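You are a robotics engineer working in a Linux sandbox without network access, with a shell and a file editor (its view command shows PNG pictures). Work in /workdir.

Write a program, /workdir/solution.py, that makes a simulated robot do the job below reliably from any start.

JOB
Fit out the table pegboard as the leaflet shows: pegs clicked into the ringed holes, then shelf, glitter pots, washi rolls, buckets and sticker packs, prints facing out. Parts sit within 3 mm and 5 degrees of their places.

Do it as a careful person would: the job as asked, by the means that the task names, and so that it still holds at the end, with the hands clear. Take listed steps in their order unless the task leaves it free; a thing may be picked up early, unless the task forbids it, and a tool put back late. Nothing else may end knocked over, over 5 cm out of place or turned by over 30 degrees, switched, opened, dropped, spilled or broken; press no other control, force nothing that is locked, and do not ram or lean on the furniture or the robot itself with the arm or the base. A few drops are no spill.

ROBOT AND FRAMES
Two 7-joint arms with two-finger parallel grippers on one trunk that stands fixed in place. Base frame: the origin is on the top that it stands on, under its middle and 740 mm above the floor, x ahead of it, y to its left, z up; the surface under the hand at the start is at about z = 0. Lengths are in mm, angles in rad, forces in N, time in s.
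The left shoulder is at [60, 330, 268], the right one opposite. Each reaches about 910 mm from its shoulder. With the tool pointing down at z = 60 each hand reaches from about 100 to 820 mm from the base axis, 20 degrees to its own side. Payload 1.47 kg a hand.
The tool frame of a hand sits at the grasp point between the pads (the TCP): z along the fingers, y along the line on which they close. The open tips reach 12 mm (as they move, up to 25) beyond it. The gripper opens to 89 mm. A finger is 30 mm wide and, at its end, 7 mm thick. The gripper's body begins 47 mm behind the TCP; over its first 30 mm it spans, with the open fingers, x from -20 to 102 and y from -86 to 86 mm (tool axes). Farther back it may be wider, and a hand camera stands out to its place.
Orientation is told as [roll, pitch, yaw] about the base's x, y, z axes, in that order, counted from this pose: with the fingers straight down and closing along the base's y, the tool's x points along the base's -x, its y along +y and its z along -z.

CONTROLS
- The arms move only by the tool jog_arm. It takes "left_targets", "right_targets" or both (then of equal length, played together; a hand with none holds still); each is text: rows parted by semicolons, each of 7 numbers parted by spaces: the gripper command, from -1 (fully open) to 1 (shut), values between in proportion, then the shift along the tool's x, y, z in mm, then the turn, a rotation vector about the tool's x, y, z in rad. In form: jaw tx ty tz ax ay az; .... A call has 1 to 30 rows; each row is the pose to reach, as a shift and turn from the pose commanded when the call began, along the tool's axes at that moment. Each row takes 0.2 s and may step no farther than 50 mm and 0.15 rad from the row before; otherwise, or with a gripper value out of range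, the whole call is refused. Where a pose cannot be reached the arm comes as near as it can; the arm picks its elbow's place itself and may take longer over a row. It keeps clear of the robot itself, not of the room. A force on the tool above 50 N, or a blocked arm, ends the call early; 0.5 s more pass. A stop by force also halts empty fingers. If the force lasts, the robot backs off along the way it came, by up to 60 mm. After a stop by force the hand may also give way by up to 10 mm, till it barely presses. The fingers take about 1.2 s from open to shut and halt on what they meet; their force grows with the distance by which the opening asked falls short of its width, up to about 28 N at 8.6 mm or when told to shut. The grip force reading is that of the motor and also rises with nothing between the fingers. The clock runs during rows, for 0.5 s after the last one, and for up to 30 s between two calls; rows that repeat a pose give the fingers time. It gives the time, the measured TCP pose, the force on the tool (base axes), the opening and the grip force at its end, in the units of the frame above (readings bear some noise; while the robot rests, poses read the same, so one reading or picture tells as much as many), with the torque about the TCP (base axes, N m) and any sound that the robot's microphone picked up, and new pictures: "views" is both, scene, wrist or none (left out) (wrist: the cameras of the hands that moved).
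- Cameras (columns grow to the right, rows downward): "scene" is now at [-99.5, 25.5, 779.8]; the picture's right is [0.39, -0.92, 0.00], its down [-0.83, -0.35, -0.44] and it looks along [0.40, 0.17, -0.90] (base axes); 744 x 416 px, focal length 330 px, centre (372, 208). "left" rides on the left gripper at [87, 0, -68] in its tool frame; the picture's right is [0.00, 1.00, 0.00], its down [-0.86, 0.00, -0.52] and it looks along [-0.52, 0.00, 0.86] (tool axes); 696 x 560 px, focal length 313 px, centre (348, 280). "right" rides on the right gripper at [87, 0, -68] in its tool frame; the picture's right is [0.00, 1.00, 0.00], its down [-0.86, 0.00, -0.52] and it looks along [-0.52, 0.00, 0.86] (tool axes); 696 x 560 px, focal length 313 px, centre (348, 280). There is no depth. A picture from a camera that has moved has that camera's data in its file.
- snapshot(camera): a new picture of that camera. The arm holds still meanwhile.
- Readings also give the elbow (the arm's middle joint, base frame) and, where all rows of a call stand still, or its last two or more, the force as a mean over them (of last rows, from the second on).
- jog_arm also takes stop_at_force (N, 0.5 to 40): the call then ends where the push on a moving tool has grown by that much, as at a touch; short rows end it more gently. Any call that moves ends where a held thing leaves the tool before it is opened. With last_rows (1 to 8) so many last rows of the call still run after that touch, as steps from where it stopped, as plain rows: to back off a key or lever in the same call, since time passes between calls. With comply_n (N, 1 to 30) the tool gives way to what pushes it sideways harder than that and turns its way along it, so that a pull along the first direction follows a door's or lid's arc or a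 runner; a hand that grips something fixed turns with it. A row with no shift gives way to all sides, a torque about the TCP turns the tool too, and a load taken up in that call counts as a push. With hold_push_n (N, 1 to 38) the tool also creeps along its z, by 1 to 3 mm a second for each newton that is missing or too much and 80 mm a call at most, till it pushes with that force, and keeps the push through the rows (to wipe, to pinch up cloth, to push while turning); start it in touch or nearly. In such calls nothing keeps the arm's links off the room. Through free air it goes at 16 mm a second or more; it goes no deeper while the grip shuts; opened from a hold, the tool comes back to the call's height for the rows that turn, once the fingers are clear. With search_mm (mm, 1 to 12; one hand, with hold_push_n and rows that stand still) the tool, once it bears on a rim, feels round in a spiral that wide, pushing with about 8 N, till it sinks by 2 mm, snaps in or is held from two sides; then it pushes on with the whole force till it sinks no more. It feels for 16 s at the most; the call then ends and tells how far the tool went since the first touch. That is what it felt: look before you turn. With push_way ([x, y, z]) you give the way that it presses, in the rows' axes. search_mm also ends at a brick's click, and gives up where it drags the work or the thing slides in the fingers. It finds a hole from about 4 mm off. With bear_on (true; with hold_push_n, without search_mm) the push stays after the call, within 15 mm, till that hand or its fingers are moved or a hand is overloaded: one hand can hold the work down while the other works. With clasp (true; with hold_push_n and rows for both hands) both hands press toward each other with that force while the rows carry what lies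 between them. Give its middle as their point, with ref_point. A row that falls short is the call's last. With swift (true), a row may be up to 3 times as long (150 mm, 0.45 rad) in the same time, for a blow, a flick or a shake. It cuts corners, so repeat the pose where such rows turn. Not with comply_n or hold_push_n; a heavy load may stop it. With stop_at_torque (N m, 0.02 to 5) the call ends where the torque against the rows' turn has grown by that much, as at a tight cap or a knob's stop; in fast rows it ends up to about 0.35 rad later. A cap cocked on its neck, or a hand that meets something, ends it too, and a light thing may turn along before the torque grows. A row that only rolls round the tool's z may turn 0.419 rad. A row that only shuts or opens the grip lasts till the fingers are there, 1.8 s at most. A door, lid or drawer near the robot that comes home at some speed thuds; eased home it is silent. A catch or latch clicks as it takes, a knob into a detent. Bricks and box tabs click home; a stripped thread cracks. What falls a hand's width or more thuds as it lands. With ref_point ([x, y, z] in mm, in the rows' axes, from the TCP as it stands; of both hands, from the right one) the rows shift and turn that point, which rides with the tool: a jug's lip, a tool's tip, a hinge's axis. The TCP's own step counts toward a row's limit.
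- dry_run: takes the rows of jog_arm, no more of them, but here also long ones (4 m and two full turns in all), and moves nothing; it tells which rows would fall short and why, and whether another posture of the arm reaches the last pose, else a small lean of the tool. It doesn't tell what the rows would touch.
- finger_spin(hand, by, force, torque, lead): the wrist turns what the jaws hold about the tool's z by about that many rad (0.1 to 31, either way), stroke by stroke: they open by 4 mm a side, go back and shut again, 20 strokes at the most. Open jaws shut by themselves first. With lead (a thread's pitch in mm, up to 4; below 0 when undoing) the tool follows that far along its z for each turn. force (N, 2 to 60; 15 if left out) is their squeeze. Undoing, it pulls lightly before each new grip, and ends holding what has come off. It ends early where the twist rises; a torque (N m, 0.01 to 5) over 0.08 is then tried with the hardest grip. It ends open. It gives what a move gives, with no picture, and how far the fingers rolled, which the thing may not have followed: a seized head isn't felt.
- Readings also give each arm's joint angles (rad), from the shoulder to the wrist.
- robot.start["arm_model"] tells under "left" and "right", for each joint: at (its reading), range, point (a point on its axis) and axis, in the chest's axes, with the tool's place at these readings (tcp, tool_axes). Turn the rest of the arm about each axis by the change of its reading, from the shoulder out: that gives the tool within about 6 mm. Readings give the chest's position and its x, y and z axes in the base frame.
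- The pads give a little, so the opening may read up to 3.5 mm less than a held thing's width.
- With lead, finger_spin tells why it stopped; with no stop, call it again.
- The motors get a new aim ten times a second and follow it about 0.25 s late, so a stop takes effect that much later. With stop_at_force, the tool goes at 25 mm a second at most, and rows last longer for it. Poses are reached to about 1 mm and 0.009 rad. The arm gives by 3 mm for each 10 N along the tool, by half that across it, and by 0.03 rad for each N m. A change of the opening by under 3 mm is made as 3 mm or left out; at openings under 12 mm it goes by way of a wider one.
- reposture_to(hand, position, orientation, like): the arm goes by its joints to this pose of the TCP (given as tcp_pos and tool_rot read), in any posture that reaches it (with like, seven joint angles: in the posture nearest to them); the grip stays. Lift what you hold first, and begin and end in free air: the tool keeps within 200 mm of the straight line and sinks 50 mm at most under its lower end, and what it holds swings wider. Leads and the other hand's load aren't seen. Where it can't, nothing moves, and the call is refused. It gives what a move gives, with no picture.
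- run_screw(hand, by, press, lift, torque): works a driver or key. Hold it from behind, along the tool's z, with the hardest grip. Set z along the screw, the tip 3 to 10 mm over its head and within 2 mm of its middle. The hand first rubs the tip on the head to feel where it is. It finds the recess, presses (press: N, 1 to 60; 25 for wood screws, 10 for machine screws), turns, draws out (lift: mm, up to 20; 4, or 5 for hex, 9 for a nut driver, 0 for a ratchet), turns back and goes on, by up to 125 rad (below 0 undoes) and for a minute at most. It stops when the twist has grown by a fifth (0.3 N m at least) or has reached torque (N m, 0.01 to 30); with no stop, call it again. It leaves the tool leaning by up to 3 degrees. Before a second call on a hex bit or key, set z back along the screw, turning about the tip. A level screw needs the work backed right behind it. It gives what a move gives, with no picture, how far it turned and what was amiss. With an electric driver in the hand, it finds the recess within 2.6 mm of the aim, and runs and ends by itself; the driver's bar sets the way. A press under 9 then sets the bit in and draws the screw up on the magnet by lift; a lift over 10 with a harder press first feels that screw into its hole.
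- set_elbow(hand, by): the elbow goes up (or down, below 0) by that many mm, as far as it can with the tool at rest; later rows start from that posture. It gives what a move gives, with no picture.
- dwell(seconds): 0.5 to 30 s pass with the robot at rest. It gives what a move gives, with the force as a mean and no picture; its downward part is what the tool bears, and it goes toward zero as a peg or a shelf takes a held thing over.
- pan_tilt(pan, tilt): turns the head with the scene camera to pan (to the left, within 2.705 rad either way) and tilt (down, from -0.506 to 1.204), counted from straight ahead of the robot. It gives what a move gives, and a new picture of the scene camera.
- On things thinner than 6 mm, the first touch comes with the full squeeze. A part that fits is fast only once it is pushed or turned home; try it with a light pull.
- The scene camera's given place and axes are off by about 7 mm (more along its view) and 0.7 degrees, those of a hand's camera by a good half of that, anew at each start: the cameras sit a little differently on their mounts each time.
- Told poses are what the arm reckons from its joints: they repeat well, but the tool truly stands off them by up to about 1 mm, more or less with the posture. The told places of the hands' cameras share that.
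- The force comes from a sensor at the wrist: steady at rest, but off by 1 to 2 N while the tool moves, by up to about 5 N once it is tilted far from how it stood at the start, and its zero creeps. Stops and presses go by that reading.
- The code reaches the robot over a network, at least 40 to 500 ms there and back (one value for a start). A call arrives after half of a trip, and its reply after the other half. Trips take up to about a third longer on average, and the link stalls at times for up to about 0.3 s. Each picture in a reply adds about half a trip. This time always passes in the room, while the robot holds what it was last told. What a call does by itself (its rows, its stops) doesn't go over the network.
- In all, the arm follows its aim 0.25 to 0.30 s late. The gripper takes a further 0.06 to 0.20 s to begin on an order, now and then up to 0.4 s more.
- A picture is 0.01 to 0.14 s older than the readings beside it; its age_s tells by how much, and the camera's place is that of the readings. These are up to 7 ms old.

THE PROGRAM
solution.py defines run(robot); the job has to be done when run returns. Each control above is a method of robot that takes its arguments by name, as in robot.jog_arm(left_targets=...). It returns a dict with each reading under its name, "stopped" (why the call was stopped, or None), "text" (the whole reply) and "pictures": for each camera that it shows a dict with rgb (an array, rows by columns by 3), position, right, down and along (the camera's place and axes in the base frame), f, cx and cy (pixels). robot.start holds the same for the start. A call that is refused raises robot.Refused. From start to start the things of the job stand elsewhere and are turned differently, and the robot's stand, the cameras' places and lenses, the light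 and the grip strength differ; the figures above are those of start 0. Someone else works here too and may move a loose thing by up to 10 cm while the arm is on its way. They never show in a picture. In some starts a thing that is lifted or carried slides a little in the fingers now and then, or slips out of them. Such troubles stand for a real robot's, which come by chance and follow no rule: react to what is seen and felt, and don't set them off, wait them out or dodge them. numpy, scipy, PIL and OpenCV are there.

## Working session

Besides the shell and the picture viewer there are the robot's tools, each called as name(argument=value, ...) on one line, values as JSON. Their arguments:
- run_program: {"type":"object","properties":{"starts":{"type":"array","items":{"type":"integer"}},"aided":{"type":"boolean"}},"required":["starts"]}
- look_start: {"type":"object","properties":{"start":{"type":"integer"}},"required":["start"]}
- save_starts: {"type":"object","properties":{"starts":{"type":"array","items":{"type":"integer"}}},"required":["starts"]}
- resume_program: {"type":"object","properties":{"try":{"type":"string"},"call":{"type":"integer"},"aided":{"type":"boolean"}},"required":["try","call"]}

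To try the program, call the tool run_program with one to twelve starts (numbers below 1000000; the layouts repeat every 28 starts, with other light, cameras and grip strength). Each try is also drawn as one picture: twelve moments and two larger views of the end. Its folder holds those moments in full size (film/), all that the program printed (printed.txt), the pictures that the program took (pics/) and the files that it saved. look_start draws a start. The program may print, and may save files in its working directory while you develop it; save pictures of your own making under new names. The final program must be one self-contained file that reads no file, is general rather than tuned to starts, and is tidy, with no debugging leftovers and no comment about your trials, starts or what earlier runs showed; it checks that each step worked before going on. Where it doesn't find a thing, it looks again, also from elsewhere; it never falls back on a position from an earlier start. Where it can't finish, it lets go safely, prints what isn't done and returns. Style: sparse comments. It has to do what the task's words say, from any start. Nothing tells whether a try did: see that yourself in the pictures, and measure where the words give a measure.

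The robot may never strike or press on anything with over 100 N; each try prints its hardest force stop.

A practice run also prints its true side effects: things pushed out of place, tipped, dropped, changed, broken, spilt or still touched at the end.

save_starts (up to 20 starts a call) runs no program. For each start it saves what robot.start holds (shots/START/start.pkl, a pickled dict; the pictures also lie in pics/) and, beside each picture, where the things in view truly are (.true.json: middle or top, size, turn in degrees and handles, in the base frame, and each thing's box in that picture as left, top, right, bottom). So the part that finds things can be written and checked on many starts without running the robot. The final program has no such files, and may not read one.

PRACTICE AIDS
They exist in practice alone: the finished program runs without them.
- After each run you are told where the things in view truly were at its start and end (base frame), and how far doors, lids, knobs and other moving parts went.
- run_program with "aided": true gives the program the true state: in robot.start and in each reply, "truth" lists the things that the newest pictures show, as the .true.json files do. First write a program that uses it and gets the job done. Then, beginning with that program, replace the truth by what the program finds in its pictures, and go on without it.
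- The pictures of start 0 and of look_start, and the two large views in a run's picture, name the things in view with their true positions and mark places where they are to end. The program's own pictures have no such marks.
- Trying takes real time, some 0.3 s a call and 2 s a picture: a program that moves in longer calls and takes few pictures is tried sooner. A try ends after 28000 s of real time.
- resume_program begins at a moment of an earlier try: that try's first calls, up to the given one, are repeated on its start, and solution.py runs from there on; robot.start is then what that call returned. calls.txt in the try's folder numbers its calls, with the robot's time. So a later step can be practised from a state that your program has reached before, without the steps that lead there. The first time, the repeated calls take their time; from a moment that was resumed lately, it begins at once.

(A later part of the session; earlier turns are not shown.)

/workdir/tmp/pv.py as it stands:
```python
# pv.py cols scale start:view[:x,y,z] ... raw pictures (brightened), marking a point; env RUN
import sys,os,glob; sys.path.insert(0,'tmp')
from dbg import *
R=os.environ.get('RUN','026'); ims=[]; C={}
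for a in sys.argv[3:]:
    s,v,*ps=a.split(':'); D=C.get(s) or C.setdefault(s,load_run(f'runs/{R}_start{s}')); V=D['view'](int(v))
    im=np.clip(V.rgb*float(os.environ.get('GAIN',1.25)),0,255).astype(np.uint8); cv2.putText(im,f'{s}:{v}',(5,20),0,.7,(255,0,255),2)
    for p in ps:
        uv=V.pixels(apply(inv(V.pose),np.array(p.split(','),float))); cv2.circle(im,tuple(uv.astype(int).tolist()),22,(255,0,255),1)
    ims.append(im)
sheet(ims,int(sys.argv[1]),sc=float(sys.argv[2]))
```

```bash
cd /workdir && RUN=030 OMP_NUM_THREADS=1 python tmp/pv.py 3 0.75 211:77:521.5,-73,12 211:86:521.5,-73,12 211:118:521.5,-73,12 212:30:560,-92,15 212:44:560,-92,15 212:48:560,-92,15 && grep '>>>' runs/030_start211/log.txt | sed 's/>>> //; s/  */ /g; s/\[ /[/g' | cut -c1-130 | grep -A32 'SEEK peg 7 #660'
```

```text
 SEEK peg 7 #660 fallen True near [521.5 -73.35 12.63]
 search [493. -73.] v115r,116r 0.50 [526. -73. 11.] -
 search [405. 545.] v115r,116r 0.00
 search [605. 27.] v115r,116r 0.24 [586. 60. 27.] -
 search [601. 83.] v115r,116r 0.23 [595. 170. 20.] -
 search [601. 139.] v115r,116r 0.56 [563. 82. 44.] -
 search [489. -97.] v115r,116r,117r 0.52 [525. -73. 11.] -
 search [490. -153.] v115r,116r,117r 0.51 [525. -73. 11.] -
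 search [-46. -186.] v116r,117r,118r,119r 0.22 [-68. -239. -1.] -
 search [-46. -130.] v116r,117r,118r,119r 0.25 [-21. -141. 26.] -
 search [-47. -74.] v116r,117r,118r,119r 0.31 [21. -22. 37.] -
 search [563. 82.] v120r,121r 0.35 [594. 73. 13.] -
 verify 0.00 None
 search [601. 39.] v119r,120r,121r,122l 0.33 [594. 59. 13.] -
 search [605. 95.] v119r,120r,121r,122l 0.37 [593. 71. 13.] -
 search [593. 431.] v119r,120r,121r,122l 0.64 [527. 431. 21.] -
 search [527. 431.] v123l,124l 0.49 [466. 544. 42.] -
 verify 0.00 None
 search [593. 435.] v122l,123l,124l,125r 0.28 [637. 528. 36.] -
 search [585. 119.] v122l,123l,124l,125r 0.06 [565. 111. 33.] -
 search [585. 175.] v122l,123l,124l,125r 0.33 [588. 175. 16.] -
 search [525. -73.] v126r,127r 0.52 [525. -74. 11.] -
 verify 0.00 None
 search [605. 39.] v125r,126r,127r,128r 0.52 [553. 28. 55.] -
 search [605. 95.] v125r,126r,127r,128r 0.51 [560. 55. 49.] -
 search [605. 151.] v125r,126r,127r,128r 0.45 [577. 93. 30.] -
 search [553. 28.] v129r,130r 0.51 [525. -74. 12.] -
 verify 0.00 None
 find dot pack v131r,132r False L0.45 [446.6 18.5 54. -2.4 6.7 -90. ] was [447. 19. 54.] est-true [1.6 3.5 1. ] yaw -90 tilt 7
 search [385. 58.] v131r,132r 0.38 [331. 75. 55.] est-true [-113.8 59.6 1.8] yaw -90 tilt 7
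 search [437. 347.] v131r,132r 0.42 [391. 360. 34.] est-true [-53.6 345.2 -18.5] yaw -90 tilt 7
 search [513. 435.] v131r,132r 0.48 [527. 493. 12.] est-true [81.9 478.2 -41. ] yaw -90 tilt 7
 search [560. 55.] v131r,132r 0.43 [514. -30. 89.] -
```

View /workdir/tmp/m0.png

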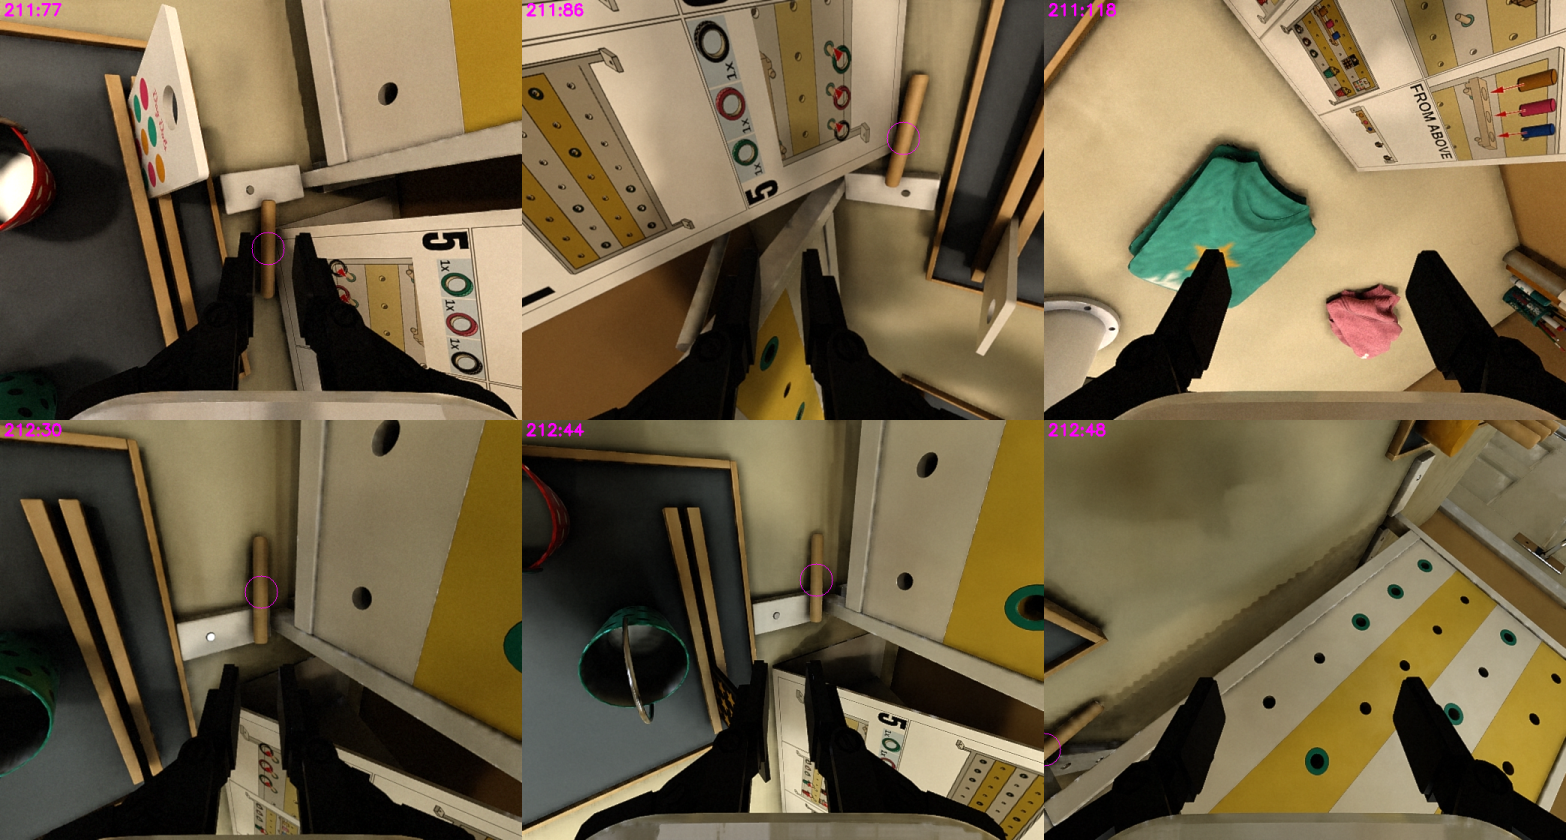

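```bash
cd /workdir && cat parts/60_eyes.py; grep -n "def hand_balls" -A32 parts/20_arm.py; grep -n "def fingertip" -A5 parts/20_arm.py
```

```text
# ---------------------------------------------------------------- looking

SIGHT_TILT = turn(-X * 12 * DEG)
BOARD_SPREAD = np.array([8, 8, 4, 0.002, 0.002, 0.05])


def towards(azimuth, elevation):
    return heading(azimuth * DEG) * np.cos(elevation * DEG) + Z * np.sin(elevation * DEG)


class Eyes:
    """Takes pictures, and knows the board and how the hands' cameras truly sit."""

    def __init__(self, rig):
        self.rig = rig
        self.mount = dict.fromkeys(("scene", *HANDS), np.eye(4))
        self.white = dict.fromkeys(("scene", *HANDS))
        self.told = {}
        for hand in HANDS:
            picture = rig.now["pictures"][hand]
            self.told[hand] = inv(rig.tool(hand)) @ frame(picture["position"], picture["along"], np.array(picture["right"], float))
        self.board, self.sightings = None, []

    def view(self, camera, picture=None):
        if picture is None:
            self.rig.come_to_rest()
            picture = self.rig.call("snapshot", camera=camera)["pictures"][camera]
        body = np.vstack([self.rig.body(hand, balls=hand_balls(self.rig.opening(hand))) for hand in HANDS])
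        return View(picture, camera, self.mount[camera], self.white[camera], body)

    def aim(self, hand, target, eyes, costs=0.0, rolls=range(0, 360, 45), opening=None):
        """The easiest move that shows the target to the hand's camera from one of the given places."""
        paths, prices = [], []
        for eye, cost in zip(eyes, np.zeros(len(eyes)) + costs):
            upright = frame(eye, target - eye, np.cross(target - eye, Z + 0.01 * X))
            for roll in rolls:
                paths.append([upright @ turn(Z * roll * DEG) @ SIGHT_TILT @ inv(self.told[hand])])
                prices.append(cost)
        return self.rig.choose(hand, paths, hand_balls(opening or self.rig.opening(hand)), 25, costs=np.array(prices))

    def look(self, move, opening=0):
        if move is None:
            raise Trouble("no place to look from")
        self.rig.travel(move.hand, move.first, move.path[0])
        if self.rig.opening(move.hand) < opening - 10:
            self.rig.jog(move.hand, opening=opening)
        return self.view(move.hand)

    def look_from(self, target, elevations, distance=340.0, azimuths=range(0, 360, 30), hands=None, unlike=()):
        """A picture of a spot by the hand that is nearer to it: unhindered, from a side unlike some views', best from the first elevation."""
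        rig, options = self.rig, list(itertools.product(azimuths, elevations))
        ways = np.array([towards(*option) for option in options])
        spots = target + np.vstack([10 * Z, 10 * Z + 25 * ring_of(4)])
        hidden = cast(spots[:, None], ways, rig.room(("floors", "unknown")) + TRUNK + list(COLUMN.values()))
        costs = abs(elevations[0] - np.array(options)[:, 1]) / 20 + 6 * ((hidden > 0) & (hidden < distance)).mean(0)
        for view in unlike:
            costs += 25 * np.maximum(ways @ unit(view.pose[:3, 3] - target) - 0.75, 0)
        for hand in hands or sorted(HANDS, key=lambda h: norm(SHOULDER[h] - target) - 120 * rig.parked(OTHER[h])):
            try:
                rig.make_way(hand)
                return self.look(self.aim(hand, target, target + ways * distance, costs, opening=FULL_OPEN), FULL_OPEN)
            except Trouble:
                continue
        return None

    def look_beside(self, hand):
        """A second picture from a short way to the side, for depth."""
        rig, tool = self.rig, self.rig.tool(hand)
        sides = sorted((1, -1), key=lambda s: s * tool[0, 1])
        for side, (aside, up) in itertools.product(sides, ((80, 0), (80, 35), (55, 0), (55, 50))):
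            T = shift(up * Z) @ tool @ shift(side * aside * Y)
            if rig.hand_room(line([tool, T])[2:], rig.tool_balls(hand)).min() > 10 and rig.can_follow(hand, [T]):
                rig.jog(hand, [T])
                view = self.view(hand)
                rig.jog(hand, [tool])
                return view
        return None

    def look_across(self, hand, points, hiders):
        """A picture, by the other hand, of points that lie at this hand's fingers."""
        rig, target = self.rig, points.mean(0)
        ways = np.array([towards(a, e) for a in range(116, 245, 16) for e in (12, 26, 40, 54, 68)])
        rays = columns((points[:, None] + ways[:, None, None] * np.r_[8:60:7, 60:230:20][:, None]).reshape(-1, 3), 0)
        rays = rays.reshape(len(ways), len(points), -1, 4)
        body = rig.body(hand, balls=hand_balls(rig.opening(hand)))
        hidden = np.array([np.minimum(ball_gap(some, body) - 3, clearance(some, hiders)) < 0 for some in rays]).mean(1)
        costs = 5 * hidden + 5 * np.maximum(0.65 - abs(ways @ rig.tool(hand)[:3, 1]), 0)
        nearness = ways @ unit(SHOULDER[OTHER[hand]] - target)
        for chosen in (costs < costs.min() + 3, (hidden < 0.6) & (nearness > np.median(nearness)), hidden < 0.6):
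            options = list(itertools.product(np.flatnonzero(chosen), (230, 320, 430)))
            try:
                if options:
                    return self.look(self.aim(OTHER[hand], target, [target + ways[n] * d for n, d in options], [costs[n] + d / 120 for n, d in options]))
            except Trouble:
                continue
        return None

    def put_board(self, pose):
        self.board = pose
        self.rig.over_table = apply(pose, OVER_TABLE)
        self.rig.solids["board"], self.rig.solids["feet"] = BOARD.at(pose)[:1], BOARD.at(pose)[1:]
        self.rig.solids["surroundings"] = [(pose @ T, half, False) for T, half, _ in (BACK_WALL, LEAFLET, CLOTHES)]

    def find_board(self):
        seeds = spread_over(np.arange(440, 700, 8), np.arange(-400, 600, 8), [LOWEST_ROW], np.array([-8, 0, 8]) * DEG)
        picture = self.rig.now["pictures"]["scene"]
        for pan in (0.0, 0.4, -0.4, None):
            likely, pose = locate(BOARD_AFAR, "yellow", seeds, [self.view("scene", picture)], BOARD_SPREAD)[0]
            if likely > 0.4:
                pose[2, 3] = LOWEST_ROW
                return self.put_board(pose)
            if pan is None:
                raise Trouble("the pegboard was not found")
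            picture = self.rig.call("pan_tilt", pan=pan, tilt=1.0)["pictures"]["scene"]

    def sight(self, view, guess=None, hiders=()):
        """Where a hand's view shows the board. Each good sighting betters the board's pose and the cameras' mounts."""
        guess = self.board if guess is None else guess
        holes = apply(guess, HOLES)
        seen = view.sees(holes) & (unit(holes - view.pose[:3, 3]) @ guess[:3, 0] > 0.25) & ~view.covered(holes, hiders)
        if seen.sum() < 5:
            return None
        pose = fit(BOARD, guess, [view], (3, 3, 3, 0.01, 0.01, 0.01), guess, (3, 2, 1.2, 0.8, 0.8), hiders)
        if likeness(BOARD, None, pose[None], [view], True, hiders)[0] < 0.45:
            return None
        in_camera = inv(view.pose) @ pose
        focus = np.average(HOLES[seen], 0, norm(holes[seen] - view.pose[:3, 3], axis=1) ** -4)
        self.sightings.append((view.camera, view.told, in_camera, focus))
        self.calibrate()
        view.pose = view.told @ self.mount[view.camera]
        return view.pose @ in_camera

    def anchor(self, view, hiders):
        """Sets a view right by the board that it shows; returns what takes true poses to those that its arm tells."""
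        board = self.sight(view, hiders=hiders)
        error = np.eye(4) if board is None else board @ inv(self.board)
        view.pose = inv(error) @ view.pose
        return error

    def calibrate(self):
        start = shift((*self.board[:2, 3], LOWEST_ROW))
        sigma = np.r_[200, 200, 0.3, 0.0005, 0.0005, 0.1, np.tile([2.5, 2.5, 3.5, 0.005, 0.005, 0.005], 2)]

        def unpack(x):
            board, left, right = map(nudge, (x * sigma).reshape(3, 6))
            return start @ board, {"left": left, "right": right}

        def misses(x):
            board, mount = unpack(x)
            errors = np.array([inv(board) @ told @ mount[hand] @ in_camera for hand, told, in_camera, _ in self.sightings])
            shifts = [apply(error, focus) - focus for error, (*_, focus) in zip(errors, self.sightings)]
            return np.r_[np.ravel(shifts) / 0.6, rotvec_of(errors).ravel() / 0.002, x]

        board, mount = unpack(least_squares(misses, np.zeros(18), loss="soft_l1", f_scale=2, x_scale="jac", ftol=1e-4).x)
        self.put_board(board)
        self.mount.update(mount)

    def pin_board(self, view):
        """(likeness, pose) of the board in a close view; the rings tell which column is which."""
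        seeds = self.board @ spread_over(np.arange(-32, 33, 4), np.arange(-168, 169, 4), np.arange(-15, 16, 5), [0])
        pose = locate(BOARD, None, seeds, [view], (4, 4, 4, 0.01, 0.01, 0.02))[0][1]
        poses = np.array([fit(BOARD, pose @ shift(n * PITCH * Y), [view], (3, 3, 3, 0.01, 0.01, 0.01)) for n in range(-3, 4)])
        scores = likeness(BOARD, None, poses, [view])
        return scores.max(), poses[scores.argmax()]

    def study_board(self, hand):
        """Looks at the board from unlike poses, and takes white from its stripes."""
        target = apply(self.board, hole(3, 1.4))
        target[1] += np.clip(SHOULDER[hand][1] - target[1], -90, 90)
        shades, views = [], []
        for azimuth, elevation, rolls in ((215, 25, (-70, -90)), (180, 40, (0, 180)), (145, 25, (70, 90)), (180, 25, (0, 45, -45)), (180, 55, (0, 180))):
            options = list(itertools.product((0, 15, -15, 30, -30, 50, -50), (0, 15, 30), (260, 330, 420)))
            eyes = [target + towards(azimuth + a, elevation + e) * d for a, e, d in options]
            costs = [abs(a) / 15 + e / 20 + (d - 260) / 100 for a, e, d in options]
            try:
                view = self.look(self.aim(hand, target, eyes, costs, rolls))
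            except Trouble:
                continue
            likely, pose = self.pin_board(view)
            if gap(pose, self.board)[0] > PITCH / 2 and self.sightings:
                if len(self.sightings) > 1 or likely < 0.6:
                    continue
                self.sightings = []
            pose = self.sight(view, pose)
            if pose is not None:
                views.append(view.sketch())
                spots = apply(pose, BOARD.patches["white"][:, :3])
                shades.append(sample(view.rgb, view.pixels(apply(inv(view.pose), spots[view.sees(spots)]))))
            if len(shades) == 3:
                break
        if not shades:
            raise Trouble(f"the {hand} camera does not see the pegboard")
        self.white[hand] = np.median(np.vstack(shades), 0)
        return views
123:def hand_balls(opening):
124-    """The gripper as balls (x, y, z, radius) in the tool frame."""
125-    tip, half = fingertip(opening), opening / 2
126-    knuckle = np.array([np.interp(opening, [0, 22, 58, 89], v) for v in ([43, 53, 67, 78], [-45, -50, -57, -67])])
127-    pivot = np.array([half + 9, tip - 45])
128-    balls = []
129-    for s in (1, -1):
130-        balls += [(x, s * (half + 3.5), tip - d, 3.5) for x in (-12, -6, 0, 6, 12) for d in (3, 9)]
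131-        balls += [(x, s * (half + 6.5), tip - d, 6.5) for x in (-9, 0, 9) for d in (17, 26, 35)]
132-        for f in (0, 0.35, 0.7, 1):
133-            y, z = pivot + (knuckle - pivot) * f
134-            balls += [(x, s * y, z, 9) for x in (-6, 6)]
135-        balls += [(x, s * y, -56, 10) for x in (-12, 7, 25) for y in (14, 42)]
136-        balls += [(6, s * 24, -78, 32), (2, s * 17, -110, 39), (0, s * 13, -140, 40)]
137-        balls += [(-49, s * 7, z, 16.5) for z in (-89, -108)]
138-    balls += [(92, 0, -78, 22.5), (70, 0, -92, 9), (55, 0, -102, 9)]
139-    return np.array(balls, float)
140-
141-
142-def placed(T, balls):
143-    centres = apply(T, balls[:, :3])
144-    return np.concatenate([centres, np.broadcast_to(balls[:, 3:], centres.shape[:-1] + (1,))], -1)
145-
146-
147-def arm_balls(F):
148-    upper, fore, wrist = (placed(T, balls) for T, balls in zip(F, (UPPER_BALLS, FORE_BALLS, WRIST_BALLS)))
149-    wrist[..., :2, :3] -= 20 * F[1][..., None, :3, 2]
150-    return [upper, fore, wrist]
151-
152-
153-def ball_gap(a, b):
154-    return (norm(a[..., :, None, :3] - b[..., None, :, :3], axis=-1) - a[..., :, None, 3] - b[..., None, :, 3]).min((-1, -2))
155-
119:def fingertip(opening):
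120-    return np.interp(opening, [40, 58, 75, 89], [25, 22, 17.5, 12])
121-
122-
123-def hand_balls(opening):
124-    """The gripper as balls (x, y, z, radius) in the tool frame."""
```

```bash
cd /workdir && grep -n "^BOARD\|^LEAFLET\|^BACK_WALL\|^CLOTHES\|^OVER_TABLE\|^LOWEST\|^FEET\|^FOOT" -A3 parts/4*.py | cut -c1-220; grep -E '^#(48[5-9]|49[01]|52[5-9]|65[4-9]) ' runs/030_start211/log.txt | cut -c1-330;  grep -E '^#(17[4-8]|23[5-9]) ' runs/030_start212/log.txt | cut -c1-330; cat tmp/st.py tmp/dbg.py
```

```text
parts/40_shapes.py:120:BOARD = board_shape()
parts/40_shapes.py:121:BOARD_AFAR = Shape([BOARD.edges], {"dark": columns(HOLES, -X),
parts/40_shapes.py-122-                                   "yellow": BOARD.patches["yellow"], "white": BOARD.patches["white"],
parts/40_shapes.py-123-                                   **{f"{name} end {s}": columns([(0, s * y, z) for y in ys for z in (55, 85, 195, 225)], -X)
parts/40_shapes.py-124-                                      for name, ys in (("yellow", (190, 230)), ("other", (256,))) for s in (1, -1)}})
parts/40_shapes.py:125:OVER_TABLE = [(-400, -400, -100), (-60, 400, 130)]
parts/40_shapes.py:126:BACK_WALL = box(shift((460, 0, 400)), (600, 4000, 2000))
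parts/40_shapes.py:127:LEAFLET = box(shift((-72, -525, -100)) @ turn(Y * 30 * DEG) @ shift((100, 0, 165)), (204, 470, 350))
parts/40_shapes.py:128:CLOTHES = box(shift((-330, -900, -100)), (520, 860, 110))
parts/40_shapes.py-129-
parts/40_shapes.py-130-
parts/40_shapes.py-131-
#485 snapshot {'camera': 'right'} t=None ['taken'] 
#486 jog_arm {'right_targets': 4} t=1232.8 [] r:[473.4, -69.2, 97.3] F[0.2, 0.3, -0.2] w20.3 q[-0.585, 0.562, 1.276, 2.648, 0.639, -0.597, -1.782]
#487 jog_arm {'right_targets': 8, 'stop_at_force': 6.0} t=1237.1 [] r:[510.1, -36.9, 45.6] F[0.2, 0.6, 0.0] w20.3 q[-0.271, 0.778, 1.005, 2.424, 0.646, -0.688, -1.873]
#488 jog_arm {'right_targets': 2, 'stop_at_force': 6.0} t=1238.2 ["stopped in row 2 (right hand): the force on the tool changed by as much as was asked; the commanded pose now lies on the row's line, as far along as the tool got"] r:[510.3, -36.8, 45.3] F[0.7, 0.0, 0.4] w20.0 q[-0.264, 0.778, 1.0, 2.423, 0.646, -0.689, -1.873]
#489 jog_arm {'right_targets': 2} t=1239.4 [] r:[510.1, -36.5, 45.3] F[0.7, 0.4, 0.3] w20.0 q[-0.264, 0.778, 1.0, 2.423, 0.646, -0.689, -1.873]
#490 jog_arm {'right_targets': 5} t=1241.2 [] r:[472.1, -67.8, 97.9] F[0.0, -0.2, -0.7] w20.3 q[-0.539, 0.524, 1.258, 2.637, 0.691, -0.588, -1.78]
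#491 dwell {'seconds': 1.0} t=1242.9 [] 
#525 jog_arm {'left_targets': 6} t=1326.7 [] l:[474.1, -47.3, 103.0] F[-0.4, -0.2, 0.0] w20.3 q[0.503, 0.363, 0.374, 2.07, -1.052, 0.689, -0.079]
#526 jog_arm {'left_targets': 8, 'stop_at_force': 6.0} t=1331.1 [] l:[511.6, -42.5, 42.1] F[-0.6, -0.3, -0.1] w20.3 q[0.508, 0.552, 0.29, 1.97, -1.197, 0.606, 0.003]
#527 jog_arm {'left_targets': 2, 'stop_at_force': 6.0} t=1332.3 [] l:[512.7, -43.5, 41.1] F[-2.5, 0.8, 5.1] w20.3 q[0.51, 0.557, 0.29, 1.965, -1.197, 0.606, 0.003]
#528 jog_arm {'left_targets': 2} t=1333.5 [] l:[512.8, -43.5, 41.1] F[-2.6, 0.8, 5.2] w20.3 q[0.51, 0.557, 0.29, 1.965, -1.197, 0.606, 0.002]
#529 jog_arm {'left_targets': 5} t=1335.3 [] l:[474.7, -45.9, 99.5] F[-0.7, -0.3, -0.4] w20.3 q[0.499, 0.367, 0.367, 2.077, -1.052, 0.67, -0.077]
#654 jog_arm {'right_targets': 6} t=1710.4 [] r:[474.3, -44.9, 102.4] F[0.0, 0.1, -0.2] w20.0 q[-1.143, -0.571, 1.941, 2.419, 0.96, 0.169, 1.778]
#655 jog_arm {'right_targets': 8, 'stop_at_force': 6.0} t=1714.7 [] r:[511.8, -41.3, 42.2] F[0.2, 0.1, -0.7] w20.0 q[-1.642, -0.625, 2.431, 2.262, 1.112, -0.009, 1.59]
#656 jog_arm {'right_targets': 2, 'stop_at_force': 6.0} t=1715.8 ["stopped in row 2 (right hand): the force on the tool changed by as much as was asked; the commanded pose now lies on the row's line, as far along as the tool got"] r:[512.2, -40.9, 41.4] F[0.2, -0.1, 0.8] w20.0 q[-1.655, -0.621, 2.443, 2.258, 1.119, -0.014, 1.581
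#657 jog_arm {'right_targets': 3} t=1717.6 [] r:[512.1, -41.0, 43.0] F[-1.1, -0.4, 3.8] w0.0 q[-1.649, -0.62, 2.438, 2.262, 1.117, -0.014, 1.583]
#658 jog_arm {'right_targets': 2} t=1719.6 [] r:[512.1, -41.2, 43.1] F[0.2, 0.1, -0.4] w20.0 q[-1.646, -0.621, 2.433, 2.262, 1.115, -0.009, 1.585]
#659 jog_arm {'right_targets': 5} t=1721.4 [] r:[475.1, -45.2, 101.0] F[0.2, 0.2, -0.5] w20.0 q[-1.155, -0.565, 1.955, 2.421, 0.948, 0.157, 1.787]
#174 jog_arm {'right_targets': 4} t=492.6 [] r:[503.6, -124.0, 110.0] F[-1.0, 0.4, 0.4] w19.9 q[-1.082, 1.08, 1.588, 2.443, -1.775, 0.986, -0.026]
#175 jog_arm {'right_targets': 8, 'stop_at_force': 6.0} t=497.3 [] r:[538.9, -115.1, 48.0] F[-0.9, 0.2, 0.4] w19.9 q[-0.909, 1.157, 1.37, 2.306, -1.951, 0.946, 0.028]
#176 jog_arm {'right_targets': 2, 'stop_at_force': 6.0} t=498.4 ["stopped in row 2 (right hand): the force on the tool changed by as much as was asked; the commanded pose now lies on the row's line, as far along as the tool got"] r:[539.4, -114.7, 47.9] F[-0.9, 0.1, 0.6] w19.9 q[-0.908, 1.155, 1.368, 2.306, -1.957, 0.942, 0.035]
#177 jog_arm {'right_targets': 2} t=499.6 [] r:[539.3, -114.6, 47.9] F[-0.9, 0.1, 0.5] w19.9 q[-0.908, 1.155, 1.368, 2.306, -1.955, 0.944, 0.033]
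#178 jog_arm {'right_targets': 5} t=501.3 [] r:[503.5, -125.1, 109.4] F[-0.9, 0.1, 0.5] w20.3 q[-1.082, 1.068, 1.587, 2.443, -1.77, 0.979, -0.019]
#235 jog_arm {'left_targets': 4} t=681.6 [] l:[504.9, -123.7, 110.0] F[-0.7, 0.1, -0.3] w19.9 q[1.491, 0.677, -0.686, 1.751, -0.129, 0.63, 2.641]
#236 jog_arm {'left_targets': 8, 'stop_at_force': 6.0} t=686.2 [] l:[539.8, -113.4, 49.9] F[-3.4, -0.3, 0.9] w19.6 q[1.375, 0.824, -0.63, 1.7, -0.084, 0.508, 2.611]
#237 jog_arm {'left_targets': 2, 'stop_at_force': 6.0} t=687.3 ["stopped in row 2 (left hand): the force on the tool changed by as much as was asked; the commanded pose now lies on the row's line, as far along as the tool got"] l:[539.7, -113.6, 49.4] F[-1.1, 0.1, -0.6] w19.6 q[1.379, 0.829, -0.634, 1.696, -0.082, 0.513, 2.618]
#238 jog_arm {'left_targets': 2} t=688.5 [] l:[539.4, -114.6, 49.7] F[-1.1, -0.1, -0.2] w19.9 q[1.375, 0.829, -0.63, 1.693, -0.08, 0.517, 2.615]
#239 jog_arm {'left_targets': 5} t=690.2 [] l:[506.1, -120.9, 111.1] F[-0.7, -0.1, -0.2] w19.9 q[1.489, 0.674, -0.689, 1.751, -0.12, 0.637, 2.627]
from dbg import *
def job_at(D,call):
    st=D['states'][max(c for c in D['states'] if c<=call)]
    class R: start=dict([s for s in D['shots'] if s['call']<=max(st['calls'],1)][-1]['now'])
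    Eyes.__init__=lambda s,r:setattr(s,'rig',r)
    job=Job(R); s=job.stock; e=job.eyes; e.mount=st['mount']; e.white=st['white']; e.told=st['told']; e.sightings=st['sightings']; e.put_board(st['board']); job.rig.asked=st['asked']
    for t,d in zip([*s.trays,*s.parts],st['things']): t.__dict__.update(d)
    for t,d in zip([*s.trays,*s.parts],st['things']): s.note(t,d['pose'])
    if st['hold']: job.keep(st['hold'][0],[p for p in s.parts if p.name==st['hold'][1]][0],Grasp(*st['hold'][2]))
    job.planner.failed=list(st['failed']); job.P={p.name:p for p in s.parts}
    return job
def at(run,start,call):
    D=load_run(f'runs/{run}_start{start}'); return D,job_at(D,call)
def set_arms(job,**q):
    for h,v in q.items():
        T=links(h,np.array(v,float))[3]
        job.rig.now={**job.rig.now,h+'_joint angles':list(v),h+'_tcp_pos':T[:3,3].tolist(),h+'_tool_rot':Rotation.from_matrix(T[:3,:3]@LEVEL_TOOL).as_euler('xyz').tolist()}
def nearest(job,hand,q,w):
    B=job.rig.body(hand,np.array(q),hand_balls(w)); return sorted(((round(float(clearance(B,s)),1),n) for n,s in job.rig.solids.items() if s))[:4]
import os,sys,json,pickle,time; sys.path.insert(0,'.'); sys.path.insert(0,'tmp')
from lib import *
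from PIL import Image
np.set_printoptions(suppress=True,precision=2,linewidth=170)
def body_of(now):
    class R: start=now
    r=Rig(R); return np.vstack([r.body(h) for h in HANDS])
def draw(view,items,mask=True,sc=1):
    im=cv2.resize(view.rgb.copy(),None,fx=sc,fy=sc,interpolation=cv2.INTER_CUBIC)
    if mask:
        m=cv2.resize((view.body_depth<9000).astype(np.uint8),None,fx=CELL*sc,fy=CELL*sc,interpolation=cv2.INTER_NEAREST)
        cv2.drawContours(im,cv2.findContours(m,cv2.RETR_LIST,cv2.CHAIN_APPROX_NONE)[0],-1,(0,160,255),1)
    for shape,T,*c in items:
        _,_,uv,n,seen=(v[0] for v in view.trace(shape,(inv(view.pose)@T)[None]))
        for p in uv[seen]: cv2.circle(im,tuple(((p*sc-.5)*16).astype(int).tolist()),14,c[0] if c else (255,0,255),-1,cv2.LINE_AA,4)
    return im
def sheet(ims,cols,out='tmp/m0.png',sc=1):
    h=max(i.shape[0] for i in ims);w=max(i.shape[1] for i in ims);M=np.zeros((h*-(-len(ims)//cols),w*cols,3),np.uint8)
    for k,i in enumerate(ims): M[h*(k//cols):h*(k//cols)+i.shape[0],w*(k%cols):w*(k%cols)+i.shape[1]]=i
    Image.fromarray(cv2.resize(M,None,fx=sc,fy=sc,interpolation=cv2.INTER_AREA)).save(out)
def load_run(d):
    D=pickle.load(open(d+'/shots.pkl','rb'))
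    import glob; fs=sorted(glob.glob(d+'/pics/*.png'),key=lambda f:(int(os.path.basename(f).split('_')[0]),f))[2:]
    def view(i):
        s=D['shots'][i];T=s['told']
        p=dict(position=T[:3,3],along=T[:3,2],right=T[:3,0],f=s['f'],cx=s['centre'][0],cy=s['centre'][1],rgb=cv2.imdecode(s['jpg'],1) if 'jpg' in s else np.array(Image.open(fs[i]).convert('RGB')))
        return View(p,s['camera'],D['mount'][s['camera']],D['white'][s['camera']],body_of(s['now']))
    D['view']=view;return D
def kind_of(t):
    n=t['name']
    k=PEG if 'peg' in n else POT if 'glitter' in n else ROLL if 'roll' in n else BUCKET if 'bucket' in n else PACK if 'pack' in n else SHELF
    c={'beech':'wood','pot':'wood','star':'black','dot':'white'}.get(n.split()[0],n.split()[0])
    T=shift(np.array(t['centre'],float)-(0,0,.5 if k in(PEG,ROLL) else 0))@turn(Z*t['yaw']*DEG)
    if k is PACK: T=T@turn(-X*t['tilt']*DEG)
    return k,c,T
```

```bash
cd /workdir && f(){ grep '>>>' runs/030_start$1/log.txt | sed 's/>>> //; s/  */ /g; s/\[ /[/g' | cut -c1-110; }; f 217 | grep -A75 'DROP peg 1' | grep -v 'find \|slid\|measure\|seat\| place' | awk '!/search/ || $4>0.45 || $5>0.45' | head -32; echo =====;  f 219 | grep -A60 'DROP peg 7' | grep -v 'find \|slid\|measure\|seat\| place' | awk '!/search/ || $5>0.45' | head -32; echo =====;  f 228 | grep -A60 'DROP peg 9' | grep -v 'find \|slid\|measure\|seat\| place' | awk '!/search/ || $5>0.45' | head -32; ls runs/030_start219/film
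```

```text
 DROP peg 1 #82 at [468. -260. 131.] hung False
 SEEK peg 1 #82 fallen True near [467.64 -260.23 131.34]
 search [466. -261.] v18r,19r 0.67 [513. -288. 15.] est-true [0.9 2. 3.1] yaw -57 tilt 98
 search [395. 311.] v18r,19r 0.00
 search [597. 31.] v18r,19r 0.44 [555. 83. 52.] -
 search [597. 87.] v18r,19r 0.42 [583. 117. 31.] -
 search [490. -289.] v18r,19r 0.70 [516. -286. -1.] est-true [3.7 3.9 -12.6] yaw -57 tilt 98
 search [516. -286.] v20r,21r 0.54 [516. -290. 17.] est-true [3.7 0.5 5.3] yaw -57 tilt 98
 verify 0.00 None
 search [597. 23.] v19r,20r,21r,22r 0.42 [586. 55. 29.] -
 search [486. -333.] v19r,20r,21r,22r 0.67 [514. -289. 12.] est-true [2. 1.5 -0.1] yaw -57 tilt 98
 search [602. -177.] v19r,20r,21r,22r 0.43 [636. -253. 68.] -
 search [318. -386.] v20r,21r,22r,23r 0.51 [368. -379. 35.] -
 search [-46. -398.] v21r,22r,23r,24r 0.22 [-70. -350. 13.] -
 search [182. -270.] v21r,22r,23r,24r 0.32 [221. -273. 35.] -
 search [-46. -82.] v22r,23r,24r,25r 0.29 [-23. -103. 29.] -
 search [-46. -246.] v22r,23r,24r,25r 0.41 [-88. -175. 18.] -
 search [-46. -190.] v22r,23r,24r,25r 0.38 [-88. -175. 17.] -
 search [486. -333.] v23r,24r,25r,26r 0.42 [485. -374. 56.] -
 search [368. -379.] v27r,28r 0.30 [396. -370. 30.] -
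 verify 0.00 None
 search [589. 51.] v26r,27r,28r,29l 0.52 [678. 80. 5.] -
 search [585. 107.] v26r,27r,28r,29l 0.34 [650. 68. 14.] -
 search [590. -5.] v26r,27r,28r,29l 0.00
 search [678. 80.] v 0.00
 verify 0.00 None
 search [486. -333.] v27r,28r,29l,30r 0.62 [513. -291. 15.] est-true [0.9 -0.7 3.2] yaw -57 tilt 98
 search [498. -169.] v27r,28r,29l,30r 0.39 [537. -249. 19.] -
 search [482. -241.] v27r,28r,29l,30r 0.60 [510. -294. 17.] est-true [-2.3 -3.7 5.4] yaw -57 tilt 98
 search [573. 247.] v28r,29l,30r,31l 0.67 [574. 223. 28.] -
 search [509. 307.] v28r,29l,30r,31l 0.34 [452. 313. 26.] -
 search [469. 383.] v28r,29l,30r,31l 0.45 [399. 369. 33.] est-true [-10.1 14.5 -15.5] yaw 72 tilt 0
=====
 DROP peg 7 #408 at [501. 400. 240.] hung False
 SEEK peg 7 #408 fallen True near [500.54 399.79 239.63]
 review pink pot v76l,77l moved [-5. 7. 0.] est-true [1.5 0.1 0.1] yaw 175 tilt 0
 search [396. 612.] v76l,77l 0.63 [444. 553. 60.] -
 search [498. 143.] v76l,77l 0.54 [495. 179. 24.] -
 search [477. 591.] v76l,77l 0.53 [443. 580. 59.] -
 review blue pot v78l,79l moved [-4. 5. -0.] est-true [1.1 0.3 0.4] yaw -170 tilt 0
 verify 0.00 None
 search [157. 491.] v78l,79l,80l,81l 0.67 [166. 488. 14.] -
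 search [170. 183.] v78l,79l,80l,81l 0.49 [189. 166. 48.] -
 verify 0.00 None
 search [498. 143.] v81l,82l,83l,84r 0.47 [509. 92. 54.] -
 search [494. 31.] v81l,82l,83l,84r 0.59 [531. 41. 37.] -
 review teal bucket v85r,86r moved [4. 4. 0.] est-true [-0.8 0.5 0.4] yaw 71 tilt 0
 verify 0.00 None
 search [498. 143.] v84r,85r,86r,87l 0.47 [485. 162. -11.] -
 verify 0.00 None
 search [443. 580.] v90l,91l 0.52 [410. 558. 25.] -
 verify 0.00 None
 review teal roll v94l,95l moved [3. -0. 0.] est-true [1.7 -0.6 -0.8] yaw 117 tilt 0
 review red bucket v94l,95l moved [-3. 0. -0.] est-true [-2. -0.9 0. ] yaw 70 tilt 0
 verify 0.00 None
 search [606. 335.] v93r,94l,95l,96r 0.51 [580. 378. 15.] -
 search [605. 407.] v93r,94l,95l,96r 0.60 [567. 369. 22.] -
 review blue pot v98l,99l moved [-1. -5. -0.] est-true [-0.2 -4.9 0.4] yaw -170 tilt 0
 verify 0.00 None
 hunt cpu 87 t 332 found False
 !trouble it is not to be found seek
pick peg 8 t1521 #505 left cost 3.8 g0
 confirm v101l True L0.78 moved [-0.2 -0.6 0. ] -
pick peg 9 t1578 #526 left cost 3.1 g0
 confirm v103l True L0.68 moved [-0.9 2.4 -0.2] est-true [0.3 1.5 -0.4] yaw 87 tilt 0
=====
 DROP peg 9 #248 at [496. -456. 147.] hung False
 SEEK peg 9 #248 fallen True near [496.09 -456.02 146.7 ]
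 search [480. -467.] v41r,42r 0.55 [489. -473. 18.] -
 search [374. 120.] v41r,42r 0.50 [268. 177. 51.] -
 search [500. -455.] v41r,42r 0.56 [489. -473. 18.] -
 search [492. -379.] v41r,42r 0.63 [489. -475. 17.] -
 search [488. -519.] v41r,42r 0.55 [489. -473. 18.] -
 search [489. -475.] v43r,44r 0.52 [489. -472. 12.] -
 verify 0.00 None
 search [488. -531.] v42r,43r,44r,45r 0.53 [489. -472. 12.] -
 search [377. -86.] v42r,43r,44r,45r 0.52 [374. -70. 5.] -
 search [484. -571.] v43r,44r,45r,46r 0.61 [490. -472. 13.] -
 search [604. -303.] v44r,45r,46r,47r 0.49 [588. -344. 12.] -
 search [604. -247.] v44r,45r,46r,47r 0.46 [591. -337. 11.] -
 search [132. -362.] v45r,46r,47r,48r 0.55 [139. -385. 28.] -
 verify 0.00 None
 search [604. -175.] v48r,49r,50r,51r 0.61 [568. -176. 40.] -
 verify 0.00 None
 review gold pot v54r,55r moved [-2. -3. -0.] est-true [-1.8 -3.1 -0.1] yaw 138 tilt 0
 review pink pot v54r,55r moved [-2. -3. -0.] est-true [-2.1 -1.9 0.2] yaw -58 tilt 0
 verify 0.00 None
 search [588. -307.] v53r,54r,55r,56r 0.68 [524. -381. 21.] -
 search [588. -367.] v53r,54r,55r,56r 0.46 [526. -379. 22.] -
 review star pack v57r,58r moved [-1. 4. 1.] est-true [-1.8 0.6 1.1] yaw -90 tilt 7
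 verify 0.00 None
 search [268. 177.] v59l,60l 0.50 [368. 151. 69.] est-true [7.3 -11.8 20.2] yaw 107 tilt 0
 verify 0.00 None
 search [604. -299.] v58r,59l,60l,61r 0.61 [570. -292. 36.] -
 search [604. -359.] v59l,60l,61r,62r 0.58 [578. -337. 29.] -
 search [476. -531.] v59l,60l,61r,62r 0.70 [507. -492. 45.] -
 search [507. -492.] v63r,64r 0.56 [490. -472. 11.] -
 verify 0.00 None
00_0s.png
01_53s.png
02_112s.png
03_195s.png
04_332s.png
05_525s.png
06_833s.png
07_1088s.png
08_1343s.png
09_1574s.png
10_1950s.png
11_2339s.png
```

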